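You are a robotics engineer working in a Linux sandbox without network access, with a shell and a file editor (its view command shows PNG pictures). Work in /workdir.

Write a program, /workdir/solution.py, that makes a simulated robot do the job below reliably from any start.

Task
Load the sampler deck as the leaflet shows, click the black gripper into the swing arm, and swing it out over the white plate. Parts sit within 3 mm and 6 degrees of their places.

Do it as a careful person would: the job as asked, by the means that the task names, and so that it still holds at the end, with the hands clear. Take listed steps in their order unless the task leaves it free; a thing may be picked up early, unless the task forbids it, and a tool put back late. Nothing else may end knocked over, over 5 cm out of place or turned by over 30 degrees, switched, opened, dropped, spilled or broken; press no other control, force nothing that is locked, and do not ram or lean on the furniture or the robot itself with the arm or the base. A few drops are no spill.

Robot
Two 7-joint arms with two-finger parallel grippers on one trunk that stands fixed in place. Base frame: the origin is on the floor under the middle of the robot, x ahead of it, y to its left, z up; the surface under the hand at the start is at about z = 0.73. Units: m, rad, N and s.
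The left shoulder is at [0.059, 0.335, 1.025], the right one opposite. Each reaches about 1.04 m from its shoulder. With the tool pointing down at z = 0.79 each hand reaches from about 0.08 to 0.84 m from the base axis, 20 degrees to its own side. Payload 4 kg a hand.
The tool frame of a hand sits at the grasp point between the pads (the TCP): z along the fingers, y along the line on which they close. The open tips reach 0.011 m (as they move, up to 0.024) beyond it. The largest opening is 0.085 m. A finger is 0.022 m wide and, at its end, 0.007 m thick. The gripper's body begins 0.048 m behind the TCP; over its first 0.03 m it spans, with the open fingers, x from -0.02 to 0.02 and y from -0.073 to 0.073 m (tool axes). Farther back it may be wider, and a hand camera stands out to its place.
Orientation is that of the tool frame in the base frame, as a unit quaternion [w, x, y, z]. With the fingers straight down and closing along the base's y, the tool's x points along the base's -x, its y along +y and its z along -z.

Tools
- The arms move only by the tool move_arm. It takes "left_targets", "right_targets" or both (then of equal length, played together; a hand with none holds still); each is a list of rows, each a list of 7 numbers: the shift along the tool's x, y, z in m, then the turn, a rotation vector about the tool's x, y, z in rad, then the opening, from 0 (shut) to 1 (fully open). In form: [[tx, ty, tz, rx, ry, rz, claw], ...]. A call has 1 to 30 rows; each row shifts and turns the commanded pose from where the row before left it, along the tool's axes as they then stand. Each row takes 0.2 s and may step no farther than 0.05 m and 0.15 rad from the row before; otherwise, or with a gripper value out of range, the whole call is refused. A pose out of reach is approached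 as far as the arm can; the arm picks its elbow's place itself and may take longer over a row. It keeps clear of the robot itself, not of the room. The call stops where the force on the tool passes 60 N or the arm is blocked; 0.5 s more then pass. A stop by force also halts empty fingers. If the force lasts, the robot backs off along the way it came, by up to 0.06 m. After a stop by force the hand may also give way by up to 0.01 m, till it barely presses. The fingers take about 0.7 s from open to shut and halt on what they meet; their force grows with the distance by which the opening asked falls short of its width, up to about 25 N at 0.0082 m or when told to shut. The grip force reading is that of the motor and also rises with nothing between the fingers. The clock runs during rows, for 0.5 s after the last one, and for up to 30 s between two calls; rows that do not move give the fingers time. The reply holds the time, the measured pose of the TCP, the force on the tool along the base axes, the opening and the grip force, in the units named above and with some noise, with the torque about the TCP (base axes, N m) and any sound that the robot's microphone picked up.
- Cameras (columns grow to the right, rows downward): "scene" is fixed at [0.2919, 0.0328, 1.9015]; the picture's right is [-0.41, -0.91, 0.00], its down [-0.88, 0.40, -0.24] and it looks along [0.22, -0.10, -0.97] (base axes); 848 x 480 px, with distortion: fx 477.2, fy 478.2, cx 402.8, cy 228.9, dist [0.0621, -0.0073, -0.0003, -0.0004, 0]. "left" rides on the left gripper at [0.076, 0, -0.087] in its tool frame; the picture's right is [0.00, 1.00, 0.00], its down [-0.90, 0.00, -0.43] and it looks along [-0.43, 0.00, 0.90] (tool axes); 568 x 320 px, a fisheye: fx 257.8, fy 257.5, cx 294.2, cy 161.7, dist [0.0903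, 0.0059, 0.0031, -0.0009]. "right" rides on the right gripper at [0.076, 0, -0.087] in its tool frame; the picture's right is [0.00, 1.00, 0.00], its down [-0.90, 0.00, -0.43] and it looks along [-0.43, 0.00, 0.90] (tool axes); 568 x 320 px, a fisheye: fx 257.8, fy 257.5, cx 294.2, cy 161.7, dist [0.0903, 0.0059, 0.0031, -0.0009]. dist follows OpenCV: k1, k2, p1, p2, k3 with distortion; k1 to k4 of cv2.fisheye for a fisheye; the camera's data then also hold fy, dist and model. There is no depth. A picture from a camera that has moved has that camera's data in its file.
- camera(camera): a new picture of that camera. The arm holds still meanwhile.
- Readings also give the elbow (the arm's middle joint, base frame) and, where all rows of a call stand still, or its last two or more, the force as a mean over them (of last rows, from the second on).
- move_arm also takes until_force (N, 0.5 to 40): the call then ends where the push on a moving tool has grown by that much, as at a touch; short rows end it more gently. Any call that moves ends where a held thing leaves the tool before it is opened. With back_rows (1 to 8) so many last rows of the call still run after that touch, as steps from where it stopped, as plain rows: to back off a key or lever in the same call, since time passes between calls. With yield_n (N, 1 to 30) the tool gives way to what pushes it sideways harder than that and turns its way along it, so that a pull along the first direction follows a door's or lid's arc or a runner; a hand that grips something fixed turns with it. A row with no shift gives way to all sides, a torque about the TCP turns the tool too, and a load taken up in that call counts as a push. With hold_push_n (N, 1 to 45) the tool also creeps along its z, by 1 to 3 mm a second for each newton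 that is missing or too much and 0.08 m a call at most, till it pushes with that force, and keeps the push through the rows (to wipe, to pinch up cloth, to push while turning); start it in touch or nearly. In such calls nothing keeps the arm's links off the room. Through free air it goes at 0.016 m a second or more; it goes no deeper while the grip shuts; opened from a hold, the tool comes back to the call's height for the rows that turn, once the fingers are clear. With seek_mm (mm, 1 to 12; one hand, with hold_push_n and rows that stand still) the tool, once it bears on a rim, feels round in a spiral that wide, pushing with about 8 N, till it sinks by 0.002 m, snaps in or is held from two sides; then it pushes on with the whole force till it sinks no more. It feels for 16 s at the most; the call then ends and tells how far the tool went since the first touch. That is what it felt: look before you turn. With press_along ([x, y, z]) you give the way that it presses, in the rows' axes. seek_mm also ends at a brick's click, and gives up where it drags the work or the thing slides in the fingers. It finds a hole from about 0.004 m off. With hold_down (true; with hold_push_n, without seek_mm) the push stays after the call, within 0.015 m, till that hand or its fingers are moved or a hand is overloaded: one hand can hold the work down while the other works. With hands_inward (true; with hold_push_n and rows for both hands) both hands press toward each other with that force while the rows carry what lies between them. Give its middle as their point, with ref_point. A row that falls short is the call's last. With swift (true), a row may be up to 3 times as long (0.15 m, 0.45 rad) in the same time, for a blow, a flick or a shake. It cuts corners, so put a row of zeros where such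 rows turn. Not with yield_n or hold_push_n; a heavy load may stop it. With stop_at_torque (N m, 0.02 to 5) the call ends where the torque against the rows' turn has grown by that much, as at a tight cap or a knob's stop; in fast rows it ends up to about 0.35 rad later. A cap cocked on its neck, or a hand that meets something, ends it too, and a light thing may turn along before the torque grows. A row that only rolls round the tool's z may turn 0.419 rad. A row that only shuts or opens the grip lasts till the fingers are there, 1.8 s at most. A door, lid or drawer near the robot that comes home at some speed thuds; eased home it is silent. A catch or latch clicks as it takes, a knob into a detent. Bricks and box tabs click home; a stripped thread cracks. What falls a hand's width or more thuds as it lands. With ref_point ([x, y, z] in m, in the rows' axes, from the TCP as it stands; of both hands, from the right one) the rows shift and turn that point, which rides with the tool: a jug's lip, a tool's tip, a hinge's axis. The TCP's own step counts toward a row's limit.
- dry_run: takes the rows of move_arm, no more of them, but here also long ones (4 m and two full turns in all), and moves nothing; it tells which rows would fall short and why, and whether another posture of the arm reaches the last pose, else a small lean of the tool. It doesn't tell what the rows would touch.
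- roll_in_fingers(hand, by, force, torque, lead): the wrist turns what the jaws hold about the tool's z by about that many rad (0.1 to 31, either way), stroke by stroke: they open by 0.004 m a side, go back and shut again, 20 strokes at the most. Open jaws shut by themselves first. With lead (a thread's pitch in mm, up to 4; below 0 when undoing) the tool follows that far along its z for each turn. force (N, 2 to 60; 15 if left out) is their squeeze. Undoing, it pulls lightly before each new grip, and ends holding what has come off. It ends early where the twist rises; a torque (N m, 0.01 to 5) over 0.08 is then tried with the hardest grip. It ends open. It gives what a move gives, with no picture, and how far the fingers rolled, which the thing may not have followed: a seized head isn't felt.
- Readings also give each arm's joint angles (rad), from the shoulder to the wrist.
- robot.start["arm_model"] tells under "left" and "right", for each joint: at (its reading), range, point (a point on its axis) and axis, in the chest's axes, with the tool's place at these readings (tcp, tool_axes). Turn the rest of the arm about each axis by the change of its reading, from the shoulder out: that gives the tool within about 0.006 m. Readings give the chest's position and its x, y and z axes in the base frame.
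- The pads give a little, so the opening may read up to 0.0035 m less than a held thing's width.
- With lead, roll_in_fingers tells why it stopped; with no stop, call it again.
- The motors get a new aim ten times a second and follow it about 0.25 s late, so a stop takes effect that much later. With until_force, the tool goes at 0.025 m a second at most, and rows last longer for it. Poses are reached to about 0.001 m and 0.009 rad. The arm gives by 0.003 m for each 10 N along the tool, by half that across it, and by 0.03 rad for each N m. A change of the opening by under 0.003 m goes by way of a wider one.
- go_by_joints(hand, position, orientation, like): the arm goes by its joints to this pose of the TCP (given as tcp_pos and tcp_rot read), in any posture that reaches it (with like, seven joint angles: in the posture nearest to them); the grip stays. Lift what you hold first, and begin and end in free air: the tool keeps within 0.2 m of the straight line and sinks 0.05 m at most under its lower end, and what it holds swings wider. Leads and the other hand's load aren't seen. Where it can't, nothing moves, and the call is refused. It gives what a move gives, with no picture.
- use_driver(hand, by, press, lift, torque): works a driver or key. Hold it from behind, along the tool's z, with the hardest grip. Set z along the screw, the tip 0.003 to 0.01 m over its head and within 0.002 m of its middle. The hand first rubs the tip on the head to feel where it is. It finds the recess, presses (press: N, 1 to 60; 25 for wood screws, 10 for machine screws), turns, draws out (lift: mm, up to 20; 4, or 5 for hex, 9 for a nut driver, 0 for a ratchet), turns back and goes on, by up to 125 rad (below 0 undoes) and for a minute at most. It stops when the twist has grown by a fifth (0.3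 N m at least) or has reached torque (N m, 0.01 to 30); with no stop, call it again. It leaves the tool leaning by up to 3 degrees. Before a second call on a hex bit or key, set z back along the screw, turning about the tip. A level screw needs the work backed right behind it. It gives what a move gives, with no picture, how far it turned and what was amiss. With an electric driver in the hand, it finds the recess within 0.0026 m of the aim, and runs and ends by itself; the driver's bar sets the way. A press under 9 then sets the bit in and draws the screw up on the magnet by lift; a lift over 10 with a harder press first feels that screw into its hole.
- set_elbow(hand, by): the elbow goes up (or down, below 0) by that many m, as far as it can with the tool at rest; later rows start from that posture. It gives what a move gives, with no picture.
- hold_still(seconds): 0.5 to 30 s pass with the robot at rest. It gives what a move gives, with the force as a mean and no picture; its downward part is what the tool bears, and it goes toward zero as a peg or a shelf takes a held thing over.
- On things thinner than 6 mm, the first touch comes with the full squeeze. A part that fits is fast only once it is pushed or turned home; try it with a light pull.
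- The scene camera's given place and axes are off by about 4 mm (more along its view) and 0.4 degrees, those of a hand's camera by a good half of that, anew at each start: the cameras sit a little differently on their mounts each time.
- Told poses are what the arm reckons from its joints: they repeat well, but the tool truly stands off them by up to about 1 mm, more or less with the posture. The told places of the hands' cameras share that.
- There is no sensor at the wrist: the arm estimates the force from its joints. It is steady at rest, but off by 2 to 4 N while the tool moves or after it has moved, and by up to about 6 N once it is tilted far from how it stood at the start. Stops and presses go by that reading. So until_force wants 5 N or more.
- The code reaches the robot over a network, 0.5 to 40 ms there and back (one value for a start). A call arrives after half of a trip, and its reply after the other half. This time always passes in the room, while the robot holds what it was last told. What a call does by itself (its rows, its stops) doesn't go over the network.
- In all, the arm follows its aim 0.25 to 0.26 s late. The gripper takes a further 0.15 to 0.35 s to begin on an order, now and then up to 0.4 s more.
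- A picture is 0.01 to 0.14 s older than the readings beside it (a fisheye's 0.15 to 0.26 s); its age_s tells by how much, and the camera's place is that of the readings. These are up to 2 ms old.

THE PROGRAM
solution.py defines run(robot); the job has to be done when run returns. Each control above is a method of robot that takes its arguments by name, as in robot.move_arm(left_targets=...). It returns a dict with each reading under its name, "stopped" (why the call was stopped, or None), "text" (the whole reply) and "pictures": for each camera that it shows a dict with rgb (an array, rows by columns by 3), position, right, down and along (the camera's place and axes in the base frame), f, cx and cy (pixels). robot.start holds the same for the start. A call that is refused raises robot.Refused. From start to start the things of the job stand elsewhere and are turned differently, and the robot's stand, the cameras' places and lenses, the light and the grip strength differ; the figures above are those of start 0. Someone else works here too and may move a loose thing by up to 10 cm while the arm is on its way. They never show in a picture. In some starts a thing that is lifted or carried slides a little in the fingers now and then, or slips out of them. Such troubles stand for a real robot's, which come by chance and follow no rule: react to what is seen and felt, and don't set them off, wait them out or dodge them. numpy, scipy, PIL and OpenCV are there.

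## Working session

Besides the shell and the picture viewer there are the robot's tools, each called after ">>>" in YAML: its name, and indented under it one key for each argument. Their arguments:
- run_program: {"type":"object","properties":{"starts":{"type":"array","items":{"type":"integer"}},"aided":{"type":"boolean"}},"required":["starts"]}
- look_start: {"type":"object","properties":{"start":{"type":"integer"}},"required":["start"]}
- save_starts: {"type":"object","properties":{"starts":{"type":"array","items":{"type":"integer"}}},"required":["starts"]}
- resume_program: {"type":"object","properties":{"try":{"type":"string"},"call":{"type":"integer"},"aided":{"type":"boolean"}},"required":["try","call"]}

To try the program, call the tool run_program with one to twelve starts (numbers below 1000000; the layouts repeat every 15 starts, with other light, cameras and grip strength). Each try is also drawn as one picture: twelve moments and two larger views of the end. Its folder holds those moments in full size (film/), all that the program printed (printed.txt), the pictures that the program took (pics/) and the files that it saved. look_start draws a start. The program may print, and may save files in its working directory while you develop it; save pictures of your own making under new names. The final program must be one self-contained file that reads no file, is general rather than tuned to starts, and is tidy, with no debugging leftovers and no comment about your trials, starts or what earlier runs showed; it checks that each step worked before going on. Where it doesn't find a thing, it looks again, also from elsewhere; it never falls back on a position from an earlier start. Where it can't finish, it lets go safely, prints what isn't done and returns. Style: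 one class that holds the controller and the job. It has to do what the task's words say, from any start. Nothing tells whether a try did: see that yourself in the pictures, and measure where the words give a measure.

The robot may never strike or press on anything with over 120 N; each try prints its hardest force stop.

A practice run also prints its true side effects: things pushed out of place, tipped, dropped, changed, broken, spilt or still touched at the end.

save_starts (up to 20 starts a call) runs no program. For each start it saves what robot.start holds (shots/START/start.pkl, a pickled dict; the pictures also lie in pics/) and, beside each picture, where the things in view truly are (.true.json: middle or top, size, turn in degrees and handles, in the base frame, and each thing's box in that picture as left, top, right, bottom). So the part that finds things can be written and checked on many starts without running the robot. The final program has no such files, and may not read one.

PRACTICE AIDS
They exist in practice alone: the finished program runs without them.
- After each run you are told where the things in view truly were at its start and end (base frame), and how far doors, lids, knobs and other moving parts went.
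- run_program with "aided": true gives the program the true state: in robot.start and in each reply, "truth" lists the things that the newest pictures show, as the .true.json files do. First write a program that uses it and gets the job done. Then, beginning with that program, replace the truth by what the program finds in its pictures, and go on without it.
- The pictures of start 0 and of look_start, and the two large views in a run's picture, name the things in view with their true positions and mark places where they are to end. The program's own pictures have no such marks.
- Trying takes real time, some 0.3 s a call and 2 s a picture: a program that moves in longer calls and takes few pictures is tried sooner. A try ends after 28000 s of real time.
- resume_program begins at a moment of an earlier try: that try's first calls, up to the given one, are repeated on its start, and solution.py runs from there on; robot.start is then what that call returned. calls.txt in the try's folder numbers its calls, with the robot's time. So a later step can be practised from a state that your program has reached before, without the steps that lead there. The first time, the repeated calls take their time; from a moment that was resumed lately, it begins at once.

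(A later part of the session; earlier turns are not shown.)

```bash
cd /workdir && cat src/55_job.py; cat dev/hooks.py dev/sub.py
```

```text
    # ------------------------------------------------------------ handling a part

    def take(self, name, plan):
        """Goes to a part, looks at it once more from close by, grips it and lifts it."""
        part, hand, pose = PARTS[name], plan.hand, self.poses[name]
        self.park(OTHER[hand])
        self.opening[hand] = plan.take.opening
        self.travel(hand, hand_station(hand, backed(pose @ plan.take.turn @ plan.hold)))
        view = self.look(hand)
        fit = fit_close(view, part, pose, self.solids(name, "deck"))
        self.log("take", name, fit, pose)
        if fit.merit < (FAINT if self.doubts[name] or not stands(pose) else FOUND):
            self.doubts[name] += 1
            raise Setback("it is not where it was")
        if self.notice_strays(view):
            raise Setback("other things are not where they were")
        self.poses[name] = fit.pose
        tool = fit.pose @ plan.take.turn @ plan.hold
        self.move({hand: [self.station_for(hand, backed(tool, 0.055))]}, step=0.01)
        if not self.press(hand, self.station_for(hand, tool), 0.005):
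            raise Setback("the fingers met something")
        self.set_fingers(hand, 0)
        self.log("grip", name)
        if abs(self.reply[hand + "_opening"] - plan.grip.width + 0.0005) > 0.0035:
            raise Setback("the grip has the wrong width")
        view = self.look(hand)
        fit = fit_gripped(view, part, plan.grip, plan.hold, self.poses[name] @ plan.take.turn)
        self.log("held", name, fit, view.tool @ inverse(plan.hold), view.tool)
        if fit.merit < FAINT / 2:
            raise Setback("it is not in the fingers as it should be")
        self.load = Record(name=name, part=part, hand=hand, grip=plan.grip, hold=fit.hold, first_hold=fit.hold,
                           merit=fit.merit, may_turn=not part.round)
        self.clicked = self.clicked and part.base != "swing arm"
        del self.poses[name]
        self.lift(HOVER + (part.depth if pose[2, 3] > TABLE + 0.005 else 0.007))

    def lift(self, height):
        hand = self.load.hand
        self.move({hand: [shifted(self.station[hand], (0, 0, height))]}, step=0.012)
        self.check_grip()

    def gripping(self):
        return self.load and self.reply[self.load.hand + "_opening"] > self.load.grip.width - 0.005

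    def check_grip(self):
        if not self.gripping():
            raise Setback("it slipped out of the fingers")

    def look_at_load(self):
        """Sees how the load sits in the fingers and the tool stands to the deck; returns the correction of poses."""
        load = self.load
        self.check_grip()
        view = self.look(load.hand)
        fit = follow_held(view, load)
        self.log("held", load.name, fit, view.tool @ inverse(load.hold), view.tool)
        if fit.merit < 0.35 * load.merit:
            raise Setback("it is not seen in the fingers")
        load.hold = fit.hold
        return self.register(view, placed_solids(load.part.model, fit.pose))

    def carry(self, goal, leave):
        """Brings the load over a goal and lines it up; returns the station that seats it and the way to leave it."""
        load, hand = self.load, self.load.hand
        up = (0, 0, load.part.depth + HOVER)
        tool = goal @ leave.turn @ load.hold
        for _ in range(5):
            hover = hand_station(hand, moved(tool, up))
            if np.linalg.norm(hover - self.station[hand]) > 0.3 or np.linalg.norm((hover - self.station[hand])[:2]) > 0.02:
                self.travel(hand, hover)
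            else:
                self.move({hand: [hover]}, SETTLE, 0.01)
            planned = load.hold
            correction = self.look_at_load()
            if pose_distance(planned, load.hold) > 0.006 and crowding([goal @ leave.turn @ load.hold], leave.opening,
                                                                      self.solids() + [TABLE_TOP]) == np.inf:
                leave = best_end(load.part, [goal], load.hold, load.grip.width, self.solids() + [TABLE_TOP], [hand]).get(hand)
                if not leave:
                    raise Setback("it has turned too far in the fingers")
            tool = inverse(correction) @ goal @ leave.turn @ load.hold
            change = hand_station(hand, moved(tool, up)) - self.station[hand]
            self.log("align", load.name, change, correction, Record(tool=self.tool(hand)))
            if np.linalg.norm(change[:2]) < 0.004 and change[2] < HOVER - 0.004 and np.linalg.norm(change[3:]) < 0.03:
                return self.station_for(hand, tool), leave
        raise Setback("it does not stay still in the fingers")

    def lower(self, station, goal):
        """Lowers the load to its seat; tells whether it went in rather than stopping on a rim."""
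        load, hand = self.load, self.load.hand
        sunk = np.clip((load.hold - load.first_hold)[2, 3], 0, 0.01)
        self.move({hand: [shifted(station, (0, 0, load.part.depth + 0.005))]}, 2, 0.01)
        self.press(hand, shifted(station, (0, 0, -0.001 - sunk)), 0.002)
        self.log("seat", load.name, self.station[hand] - station)
        if self.station[hand][2] - station[2] < load.part.slack and load.part.base != "swing arm":
            return True
        self.move({hand: []}, still=SETTLE)
        pose = self.look_at_load() @ self.tool(hand) @ inverse(load.hold)
        excess = (apply(pose, load.part.points) - apply(goal, load.part.points))[:, 2].max()
        self.log("note", "above seat", excess)
        return excess < load.part.slack

    def click_in(self):
        """Presses the gripper's peg home with the finger tips, harder each time, till the catch is heard to take."""
        plan = plan_press(self.poses["black gripper"], self.solids("black gripper"), self.failures)
        if not plan:
            raise Setback("it can't be pressed")
        hand = plan.hand
        self.park(OTHER[hand])
        self.set_fingers(hand, 0)
        self.travel(hand, hand_station(hand, backed(plan.tool, 0.05)))
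        tool = inverse(self.register(self.look(hand), self.solids("deck", "swing arm", *self.seated))) @ plan.tool
        self.move({hand: [self.station_for(hand, moved(tool, (0, 0, 0.008)))]}, step=0.01)
        for force in (15, 15, 22):
            if not self.clicked:
                self.move({hand: [self.station_for(hand, moved(tool, (0, 0, -0.012)))]}, step=0.002, until_force=force)
                self.log("grip", "click")
        self.draw_back(hand)
        return hand

    def put(self, goal, leave, final):
        """Carries the load to a goal and leaves it there; after a jam it tries again a little to the side."""
        load = self.load
        for go in range(len(NUDGES) if final else 2):
            station, leave = self.carry(goal, leave)
            nudge = 0.0012 * level_axes(self.tool(load.hand)[:3, 1])[:, :2] @ NUDGES[self.jams % len(NUDGES)]
            if self.lower(shifted(station, nudge), goal @ leave.turn):
                self.poses[load.name] = goal
                self.let_go(load.hand, leave.opening)
                return
            self.jams += final
            self.lift(max(station[2] + load.part.depth + HOVER - self.station[load.hand][2], 0))
            if final and go > 0 and pose_distance(load.hold, load.first_hold) > 0.004:
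                break
        raise Setback("it jams")

    def put_aside(self):
        """Stands the load on a free spot of the table; failing that, lowers it where it is till it touches."""
        load, hand = self.load, self.load.hand
        spots = free_spots(load.part, self.poses["deck"], self.solids(), yaws=range(0, 360, 45))
        leave = best_end(load.part, spots, load.hold, load.grip.width, self.solids() + [TABLE_TOP], [hand]).get(hand)
        with suppress(Setback):
            if leave:
                self.lift(load.part.depth)
                load.may_turn = True
                self.put(leave.pose, leave, False)
        if self.gripping():
            self.press(hand, np.r_[self.station[hand][:2], TABLE + 0.026, self.station[hand][3:]], 0.003)

    def withdraw(self, hand):
        """Leaves a hand empty and clear of the work after a setback; returns where it was."""
        if self.gripping():
            self.put_aside()
        last = self.station[hand][:3]
        self.let_go(hand, self.opening[hand] or min(max(self.reply[hand + "_opening"] + 0.012, 0.03), OPEN))
        return last

    def in_place(self, name, views):
        """Tells whether the pictures show a part on its place."""
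        part, goal = PARTS[name], self.goal(name)
        others = self.solids(name, "deck", "plate cover")
        fit = fit_resting(views, part, goal, others, 0.02)
        self.log("inspect", name, fit, goal)
        if fit.merit < FAINT or misplacement(part, fit.pose, goal) > SEATED:
            return False
        self.poses[name] = fit_pose(views, part.model, goal, (0.001, 0.001, 0, 0, 0, 0.01 * (not part.round)), (3, 1.5), others).pose
        return True

    def transfer(self, name, plan):
        """Carries out a plan for a part; tells whether the part is then seen on its place."""
        self.take(name, plan)
        self.put(plan.leave.pose, plan.leave, plan.final)
        if not plan.final:
            return False
        hand = plan.hand if self.is_fast(name) else self.click_in()
        view = self.look(hand)
        self.register(view, placed_solids(PARTS[name].model, self.goal(name)))
        if not self.in_place(name, [view]):
            raise Setback("it is not seen on its place")
        self.notice_strays(view)
        return True

    def is_fast(self, name):
        """Tells whether a part that was just put on its place needs no click or has made it."""
        return PARTS[name].base != "swing arm" or self.clicked

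    def plan_for(self, name, aside=False):
        """The next transfer of a part on its way to its place or, if it is to go aside, to a free spot."""
        part, start, deck, solids = PARTS[name], self.poses[name], self.poses["deck"], self.solids(name)
        if not stands(start):
            return plan_raising(part, start, deck, solids, self.failures)
        if aside:
            spots = free_spots(part, deck, self.solids())
            return best_transfer(part, start, spots, solids + [TABLE_TOP], self.failures)
        return plan_transfer(part, start, self.goal(name), deck, solids, self.failures)

    def carry_out(self, name, plan):
        """Tries a transfer; if it fails or stands a part up, finds that anew. Tells whether it is on its place."""
        start = self.poses[name]
        last = start[:3, 3]
        try:
            if not plan.hand:
                raise Setback("it can't be gripped")
            self.log("plan", name, plan)
            placed = self.transfer(name, plan)
            if stands(start) or not stands(plan.leave.pose):
                return placed
        except Setback as setback:
            self.log("note", name, "SETBACK", setback)
            self.failures.append(plan)
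            if plan.hand:
                last = self.withdraw(plan.hand)
        self.find_again(name, self.poses[name][:3, 3] if name in self.poses else last)
        return self.is_on_place(name)

    def is_on_place(self, name):
        """Tells whether a part was found on its place; if so, it is from now on taken to face as that does."""
        if misplacement(PARTS[name], self.poses[name], self.goal(name)) > SEATED:
            return False
        self.poses[name] = facing(PARTS[name], self.poses[name], self.goal(name))
        return True

    def make_room(self, name):
        """Moves a neighbour of a part out of the way, a loose one if possible; tells whether there was one."""
        outline = apply(self.poses[name], PARTS[name].points)
        staying = [name, *(PARTS[other].base for other in (name, *self.seated))]
        near = {other: gaps(outline, placed_solids(PARTS[other].model, self.poses[other]), 0.07).min()
                + 0.04 * (other in self.seated) for other in PARTS if other not in staying}
        for other in sorted(near, key=near.get):
            plan = near[other] < 0.07 and self.plan_for(other, aside=True)
            if plan and plan.hand:
                self.unseat([other])
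                self.carry_out(other, plan)
                return True
        return False

    def unseat(self, names):
        self.seated = [name for name in self.seated if name not in names]

    def bring(self, name):
        """One go at bringing a part to its place, or to a spot on the way; tells whether it is fast on its place."""
        while self.strays:
            self.find_again(self.strays[0], self.poses[self.strays[0]][:3, 3])
        if self.is_on_place(name) and self.is_fast(name):
            return True
        plan = self.plan_for(name)
        hemmed_in = not plan.hand and any(not failure.hand for failure in self.failures)
        if hemmed_in and self.make_room(name):
            return False
        return self.carry_out(name, plan) and self.is_fast(name)

    def install(self, name):
        self.failures, self.jams = [], 0
        if not any(self.bring(name) for _ in range(GOES)):
            raise Unfinished(f"the {name} would not go to its place")
        self.seated.append(name)

    # ------------------------------------------------------------ the steps

    def misplaced_parts(self):
        """Looks the deck over; returns the seated parts that are not on their places."""
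        views = self.look_around(self.on_deck((-0.01, -0.02, 0.04)))
        self.find_swing_arm(views)
        for view in views:
            self.register(view)
        good = [name for name in self.seated if self.in_place(name, views)]
        good += [PARTS[name].base for name in good]
        return [name for name in self.seated if name not in good]

    def install_all(self, names):
        """Brings the named parts to their places in order, looks them over and puts right what has moved."""
        for _ in range(2 * len(names)):
            waiting = [name for name in names if name not in self.seated]
            if not waiting:
                waiting = self.misplaced_parts()
                self.unseat(waiting)
                self.strays += waiting
            if not waiting:
                return
            self.install(waiting[0])
        raise Unfinished("the parts would not stay on their places")

    def swing_left(self):
        """The angle by which the swing arm has yet to turn to stand over the plate."""
        return wrap(heading(self.poses["deck"]) + np.pi - heading(self.poses["swing arm"]))

    def swing(self):
        """Takes the swing arm by its beam and leads it round to its stop."""
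        arm, angle = self.poses["swing arm"], self.swing_left()
        carried = scene([(MODELS[name], self.poses[name]) for name in ("swing arm", "black gripper")]).solids
        plan = plan_swing(arm, angle - 0.015, self.solids("swing arm", "black gripper"), carried, self.failures)
        if plan.cost == np.inf:
            raise Unfinished("the swing arm can't be gripped")
        hand = plan.hand
        self.log("note", "swing", plan.cost, hand)
        try:
            self.park(OTHER[hand])
            self.opening[hand] = BEAM_OPENING
            self.travel(hand, within_reach(hand, hand_station(hand, backed(plan.poses[0]))))
            back = inverse(self.register(self.look(hand)))
            stations = [hand_station(hand, back @ pose) for pose in plan.poses]
            if not self.press(hand, stations[0], 0.005):
                raise Setback("the fingers met something")
            self.set_fingers(hand, 0)
            self.log("grip", "swing")
            if abs(self.reply[hand + "_opening"] - BEAM_GRIPS[0].width) < 0.004:
                self.move({hand: stations[1:]}, 2, until_force=25)
                self.log("grip", "swing")
                self.poses["swing arm"] = self.tool(hand) @ inverse(back @ plan.poses[0]) @ arm
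                self.poses["black gripper"] = self.goal("black gripper")
        except Setback as setback:
            self.log("note", "swing", "SETBACK", setback)
        self.let_go(hand, BEAM_OPENING)
        return plan

    def swing_out(self):
        """Swings the arm over the plate and looks everything over."""
        self.failures = []
        for _ in range(3):
            plan = self.swing()
            misplaced = self.misplaced_parts()
            self.log("note", "swing left", np.degrees(self.swing_left()))
            if misplaced:
                self.unseat(misplaced)
                raise Unfinished("parts have left their places")
            if abs(self.swing_left()) < AT_STOP:
                return
            self.failures.append(plan)
        raise Unfinished("the swing arm would not go over the plate")

    def finish(self):
        """Lets go of what is still held and takes both hands clear."""
        with suppress(Setback, self.robot.Refused):
            if self.load:
                self.withdraw(self.load.hand)
        with suppress(self.robot.Refused):
            if "deck" in self.poses:
                self.park_both()

    def run(self):
        try:
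            self.find_all()
            self.install_all([name for name in PARTS if name != "black gripper"])
            self.install_all(list(PARTS))
            self.swing_out()
            print("The deck is loaded and the gripper is swung out over the plate.")
        except (Unfinished, Setback, self.robot.Refused) as trouble:
            left = [name for name in PARTS if name not in self.seated]
            if "swing arm" not in self.poses or abs(self.swing_left()) >= AT_STOP:
                left.append("swinging the arm out")
            print(f"Stopped: {trouble}. Not done: {', '.join(left)}.")
        self.finish()

    def log(self, *a):
        pass


def run(robot):
    DeckLoader(robot).run()


import pickle, time, traceback
def _mm(x): return np.round(np.asarray(x)*1000,1).tolist()
def _diff(a,b,axes=None):
    R=np.eye(3) if axes is None else axes[:3,:3]; o=b[:3,3] if axes is None else axes[:3,3]; d=a@inverse(b)
    return f"{_mm(R.T@(apply(d,o)-o))} {np.round(np.degrees(R.T@Rotation.from_matrix(d[:3,:3]).as_rotvec()),1).tolist()}"
_TN=lambda n:{'black gripper':'plate gripper'}.get(n,n.replace(' tube',' cryo tube'))
class Dev(DeckLoader):
    def __init__(s,robot):
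        s.f=open('log.txt','w'); s.j=open('joints.txt','w'); s.n=0; s.hand='left'; s.truth={}; s.fresh={}; s.calls=0; s.extra=None
        class R:
            start=robot.start; Refused=robot.Refused
            def __getattr__(_,k):
                def call(**kw):
                    r=getattr(robot,k)(**kw); s.calls+=1
                    if r.get('truth') is not None and k=='camera':
                        s.fresh={t['name']:t for t in r['truth']}; s.truth.update(s.fresh)
                    if r.get('stopped') and 'as much as was asked' not in r['stopped']: s.say('    STOP',r['stopped'][:200])
                    if r.get('heard'): s.say('    HEARD',r['heard'])
                    odd=[x[:230] for x in r['text'].split('\n') if any(w in x.lower() for w in('sound','reach','sank','heard'))]
                    if odd and k!='dry_run': s.say('   ',k,odd)
                    if 'left_joint angles' in r: print(s.calls,k,*(x for h in SIDE for x in (r[h+'_tcp_pos'],r[h+'_joint angles'],r[h+'_elbow'])),file=s.j,flush=True)
                    return r
                return call
        super().__init__(R())
    def say(s,*a): print(f"[{s.calls} {s.reply['time_s']:.0f}s]",*a,file=s.f,flush=True)
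    def look(s,hand):
        v=super().look(hand); s.n+=1; s.hand=hand
        pickle.dump(dict(view={k:x for k,x in vars(v).items() if k!='image'},poses=s.poses,seated=s.seated,truth=s.truth,fresh=s.fresh,extra=s.extra),open(f'v{s.n:03}.pkl','wb')); return v
    def true(s,name,pose,axes=None):
        t=s.fresh.get(_TN(name))
        if not t: return ''
        c=PARTS[name].model.corners; c=apply(pose,(c.min(0)+c.max(0))/2); R=np.eye(3) if axes is None else axes[:3,:3]
        return f"TRUE-est {np.round((t['centre']-c)@R*1000).astype(int).tolist()} tilt {t['tilt']}"
    def log(s,kind,name,*a):
        h=s.hand; r=s.reply; F=f"F{r[h+'_wrist_force']} op{r[h+'_opening']} g{r[h+'_grip_force']}"
        if kind=='plan':
            p=a[0]; s.extra=(name,vars(p.grip),p.hold); s.say('=====',name,p.hand,'w',p.grip.width,'turn',round(np.degrees(heading(p.grip.aim))),'final' if p.final else 'RELAY','lean %.0f cost %.1f'%(np.degrees(np.arccos(np.clip(-p.hold[2,2],-1,1)))*np.sign(p.hold[2,0]),p.cost),_mm([p.take.opening,p.leave.opening]))
        elif kind in('take','held','inspect'): s.say(kind,name[:9] if kind=='inspect' else '',f'v{s.n}',_diff(a[0].pose,*a[1:]),'agr %.2f m %.2f n%d'%(a[0].agreement,getattr(a[0],'merit',-1),a[0].count),s.true(name,a[0].pose,*a[2:]))
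        elif kind=='astray': f=a[0]; s.say(kind,name,'m %.2f'%f.merit,_mm(f.pose[:3,3]),'up %.2f'%f.pose[2,2],s.true(name,f.pose))
        elif kind=='grip': s.say(kind,F)
        elif kind=='align': s.say(kind,_mm(a[0]),'reg',_diff(a[1]@a[2].tool,a[2].tool))
        elif kind=='seat': s.say(kind,_mm(a[0]),F)
        else: s.say(kind,name,*a)
def run(robot):
    d=Dev(robot)
    try: d.run()
    except Exception: print(traceback.format_exc()[-400:]); d.say(traceback.format_exc()[-900:])
def sub(f,a,b):
    s=open(f).read(); assert s.count(a)==1,(f,a,s.count(a)); open(f,'w').write(s.replace(a,b))
def between(f,a,b,new):
    s=open(f).read(); i=s.index(a); j=s.index(b,i); open(f,'w').write(s[:i]+new+s[j:])
```

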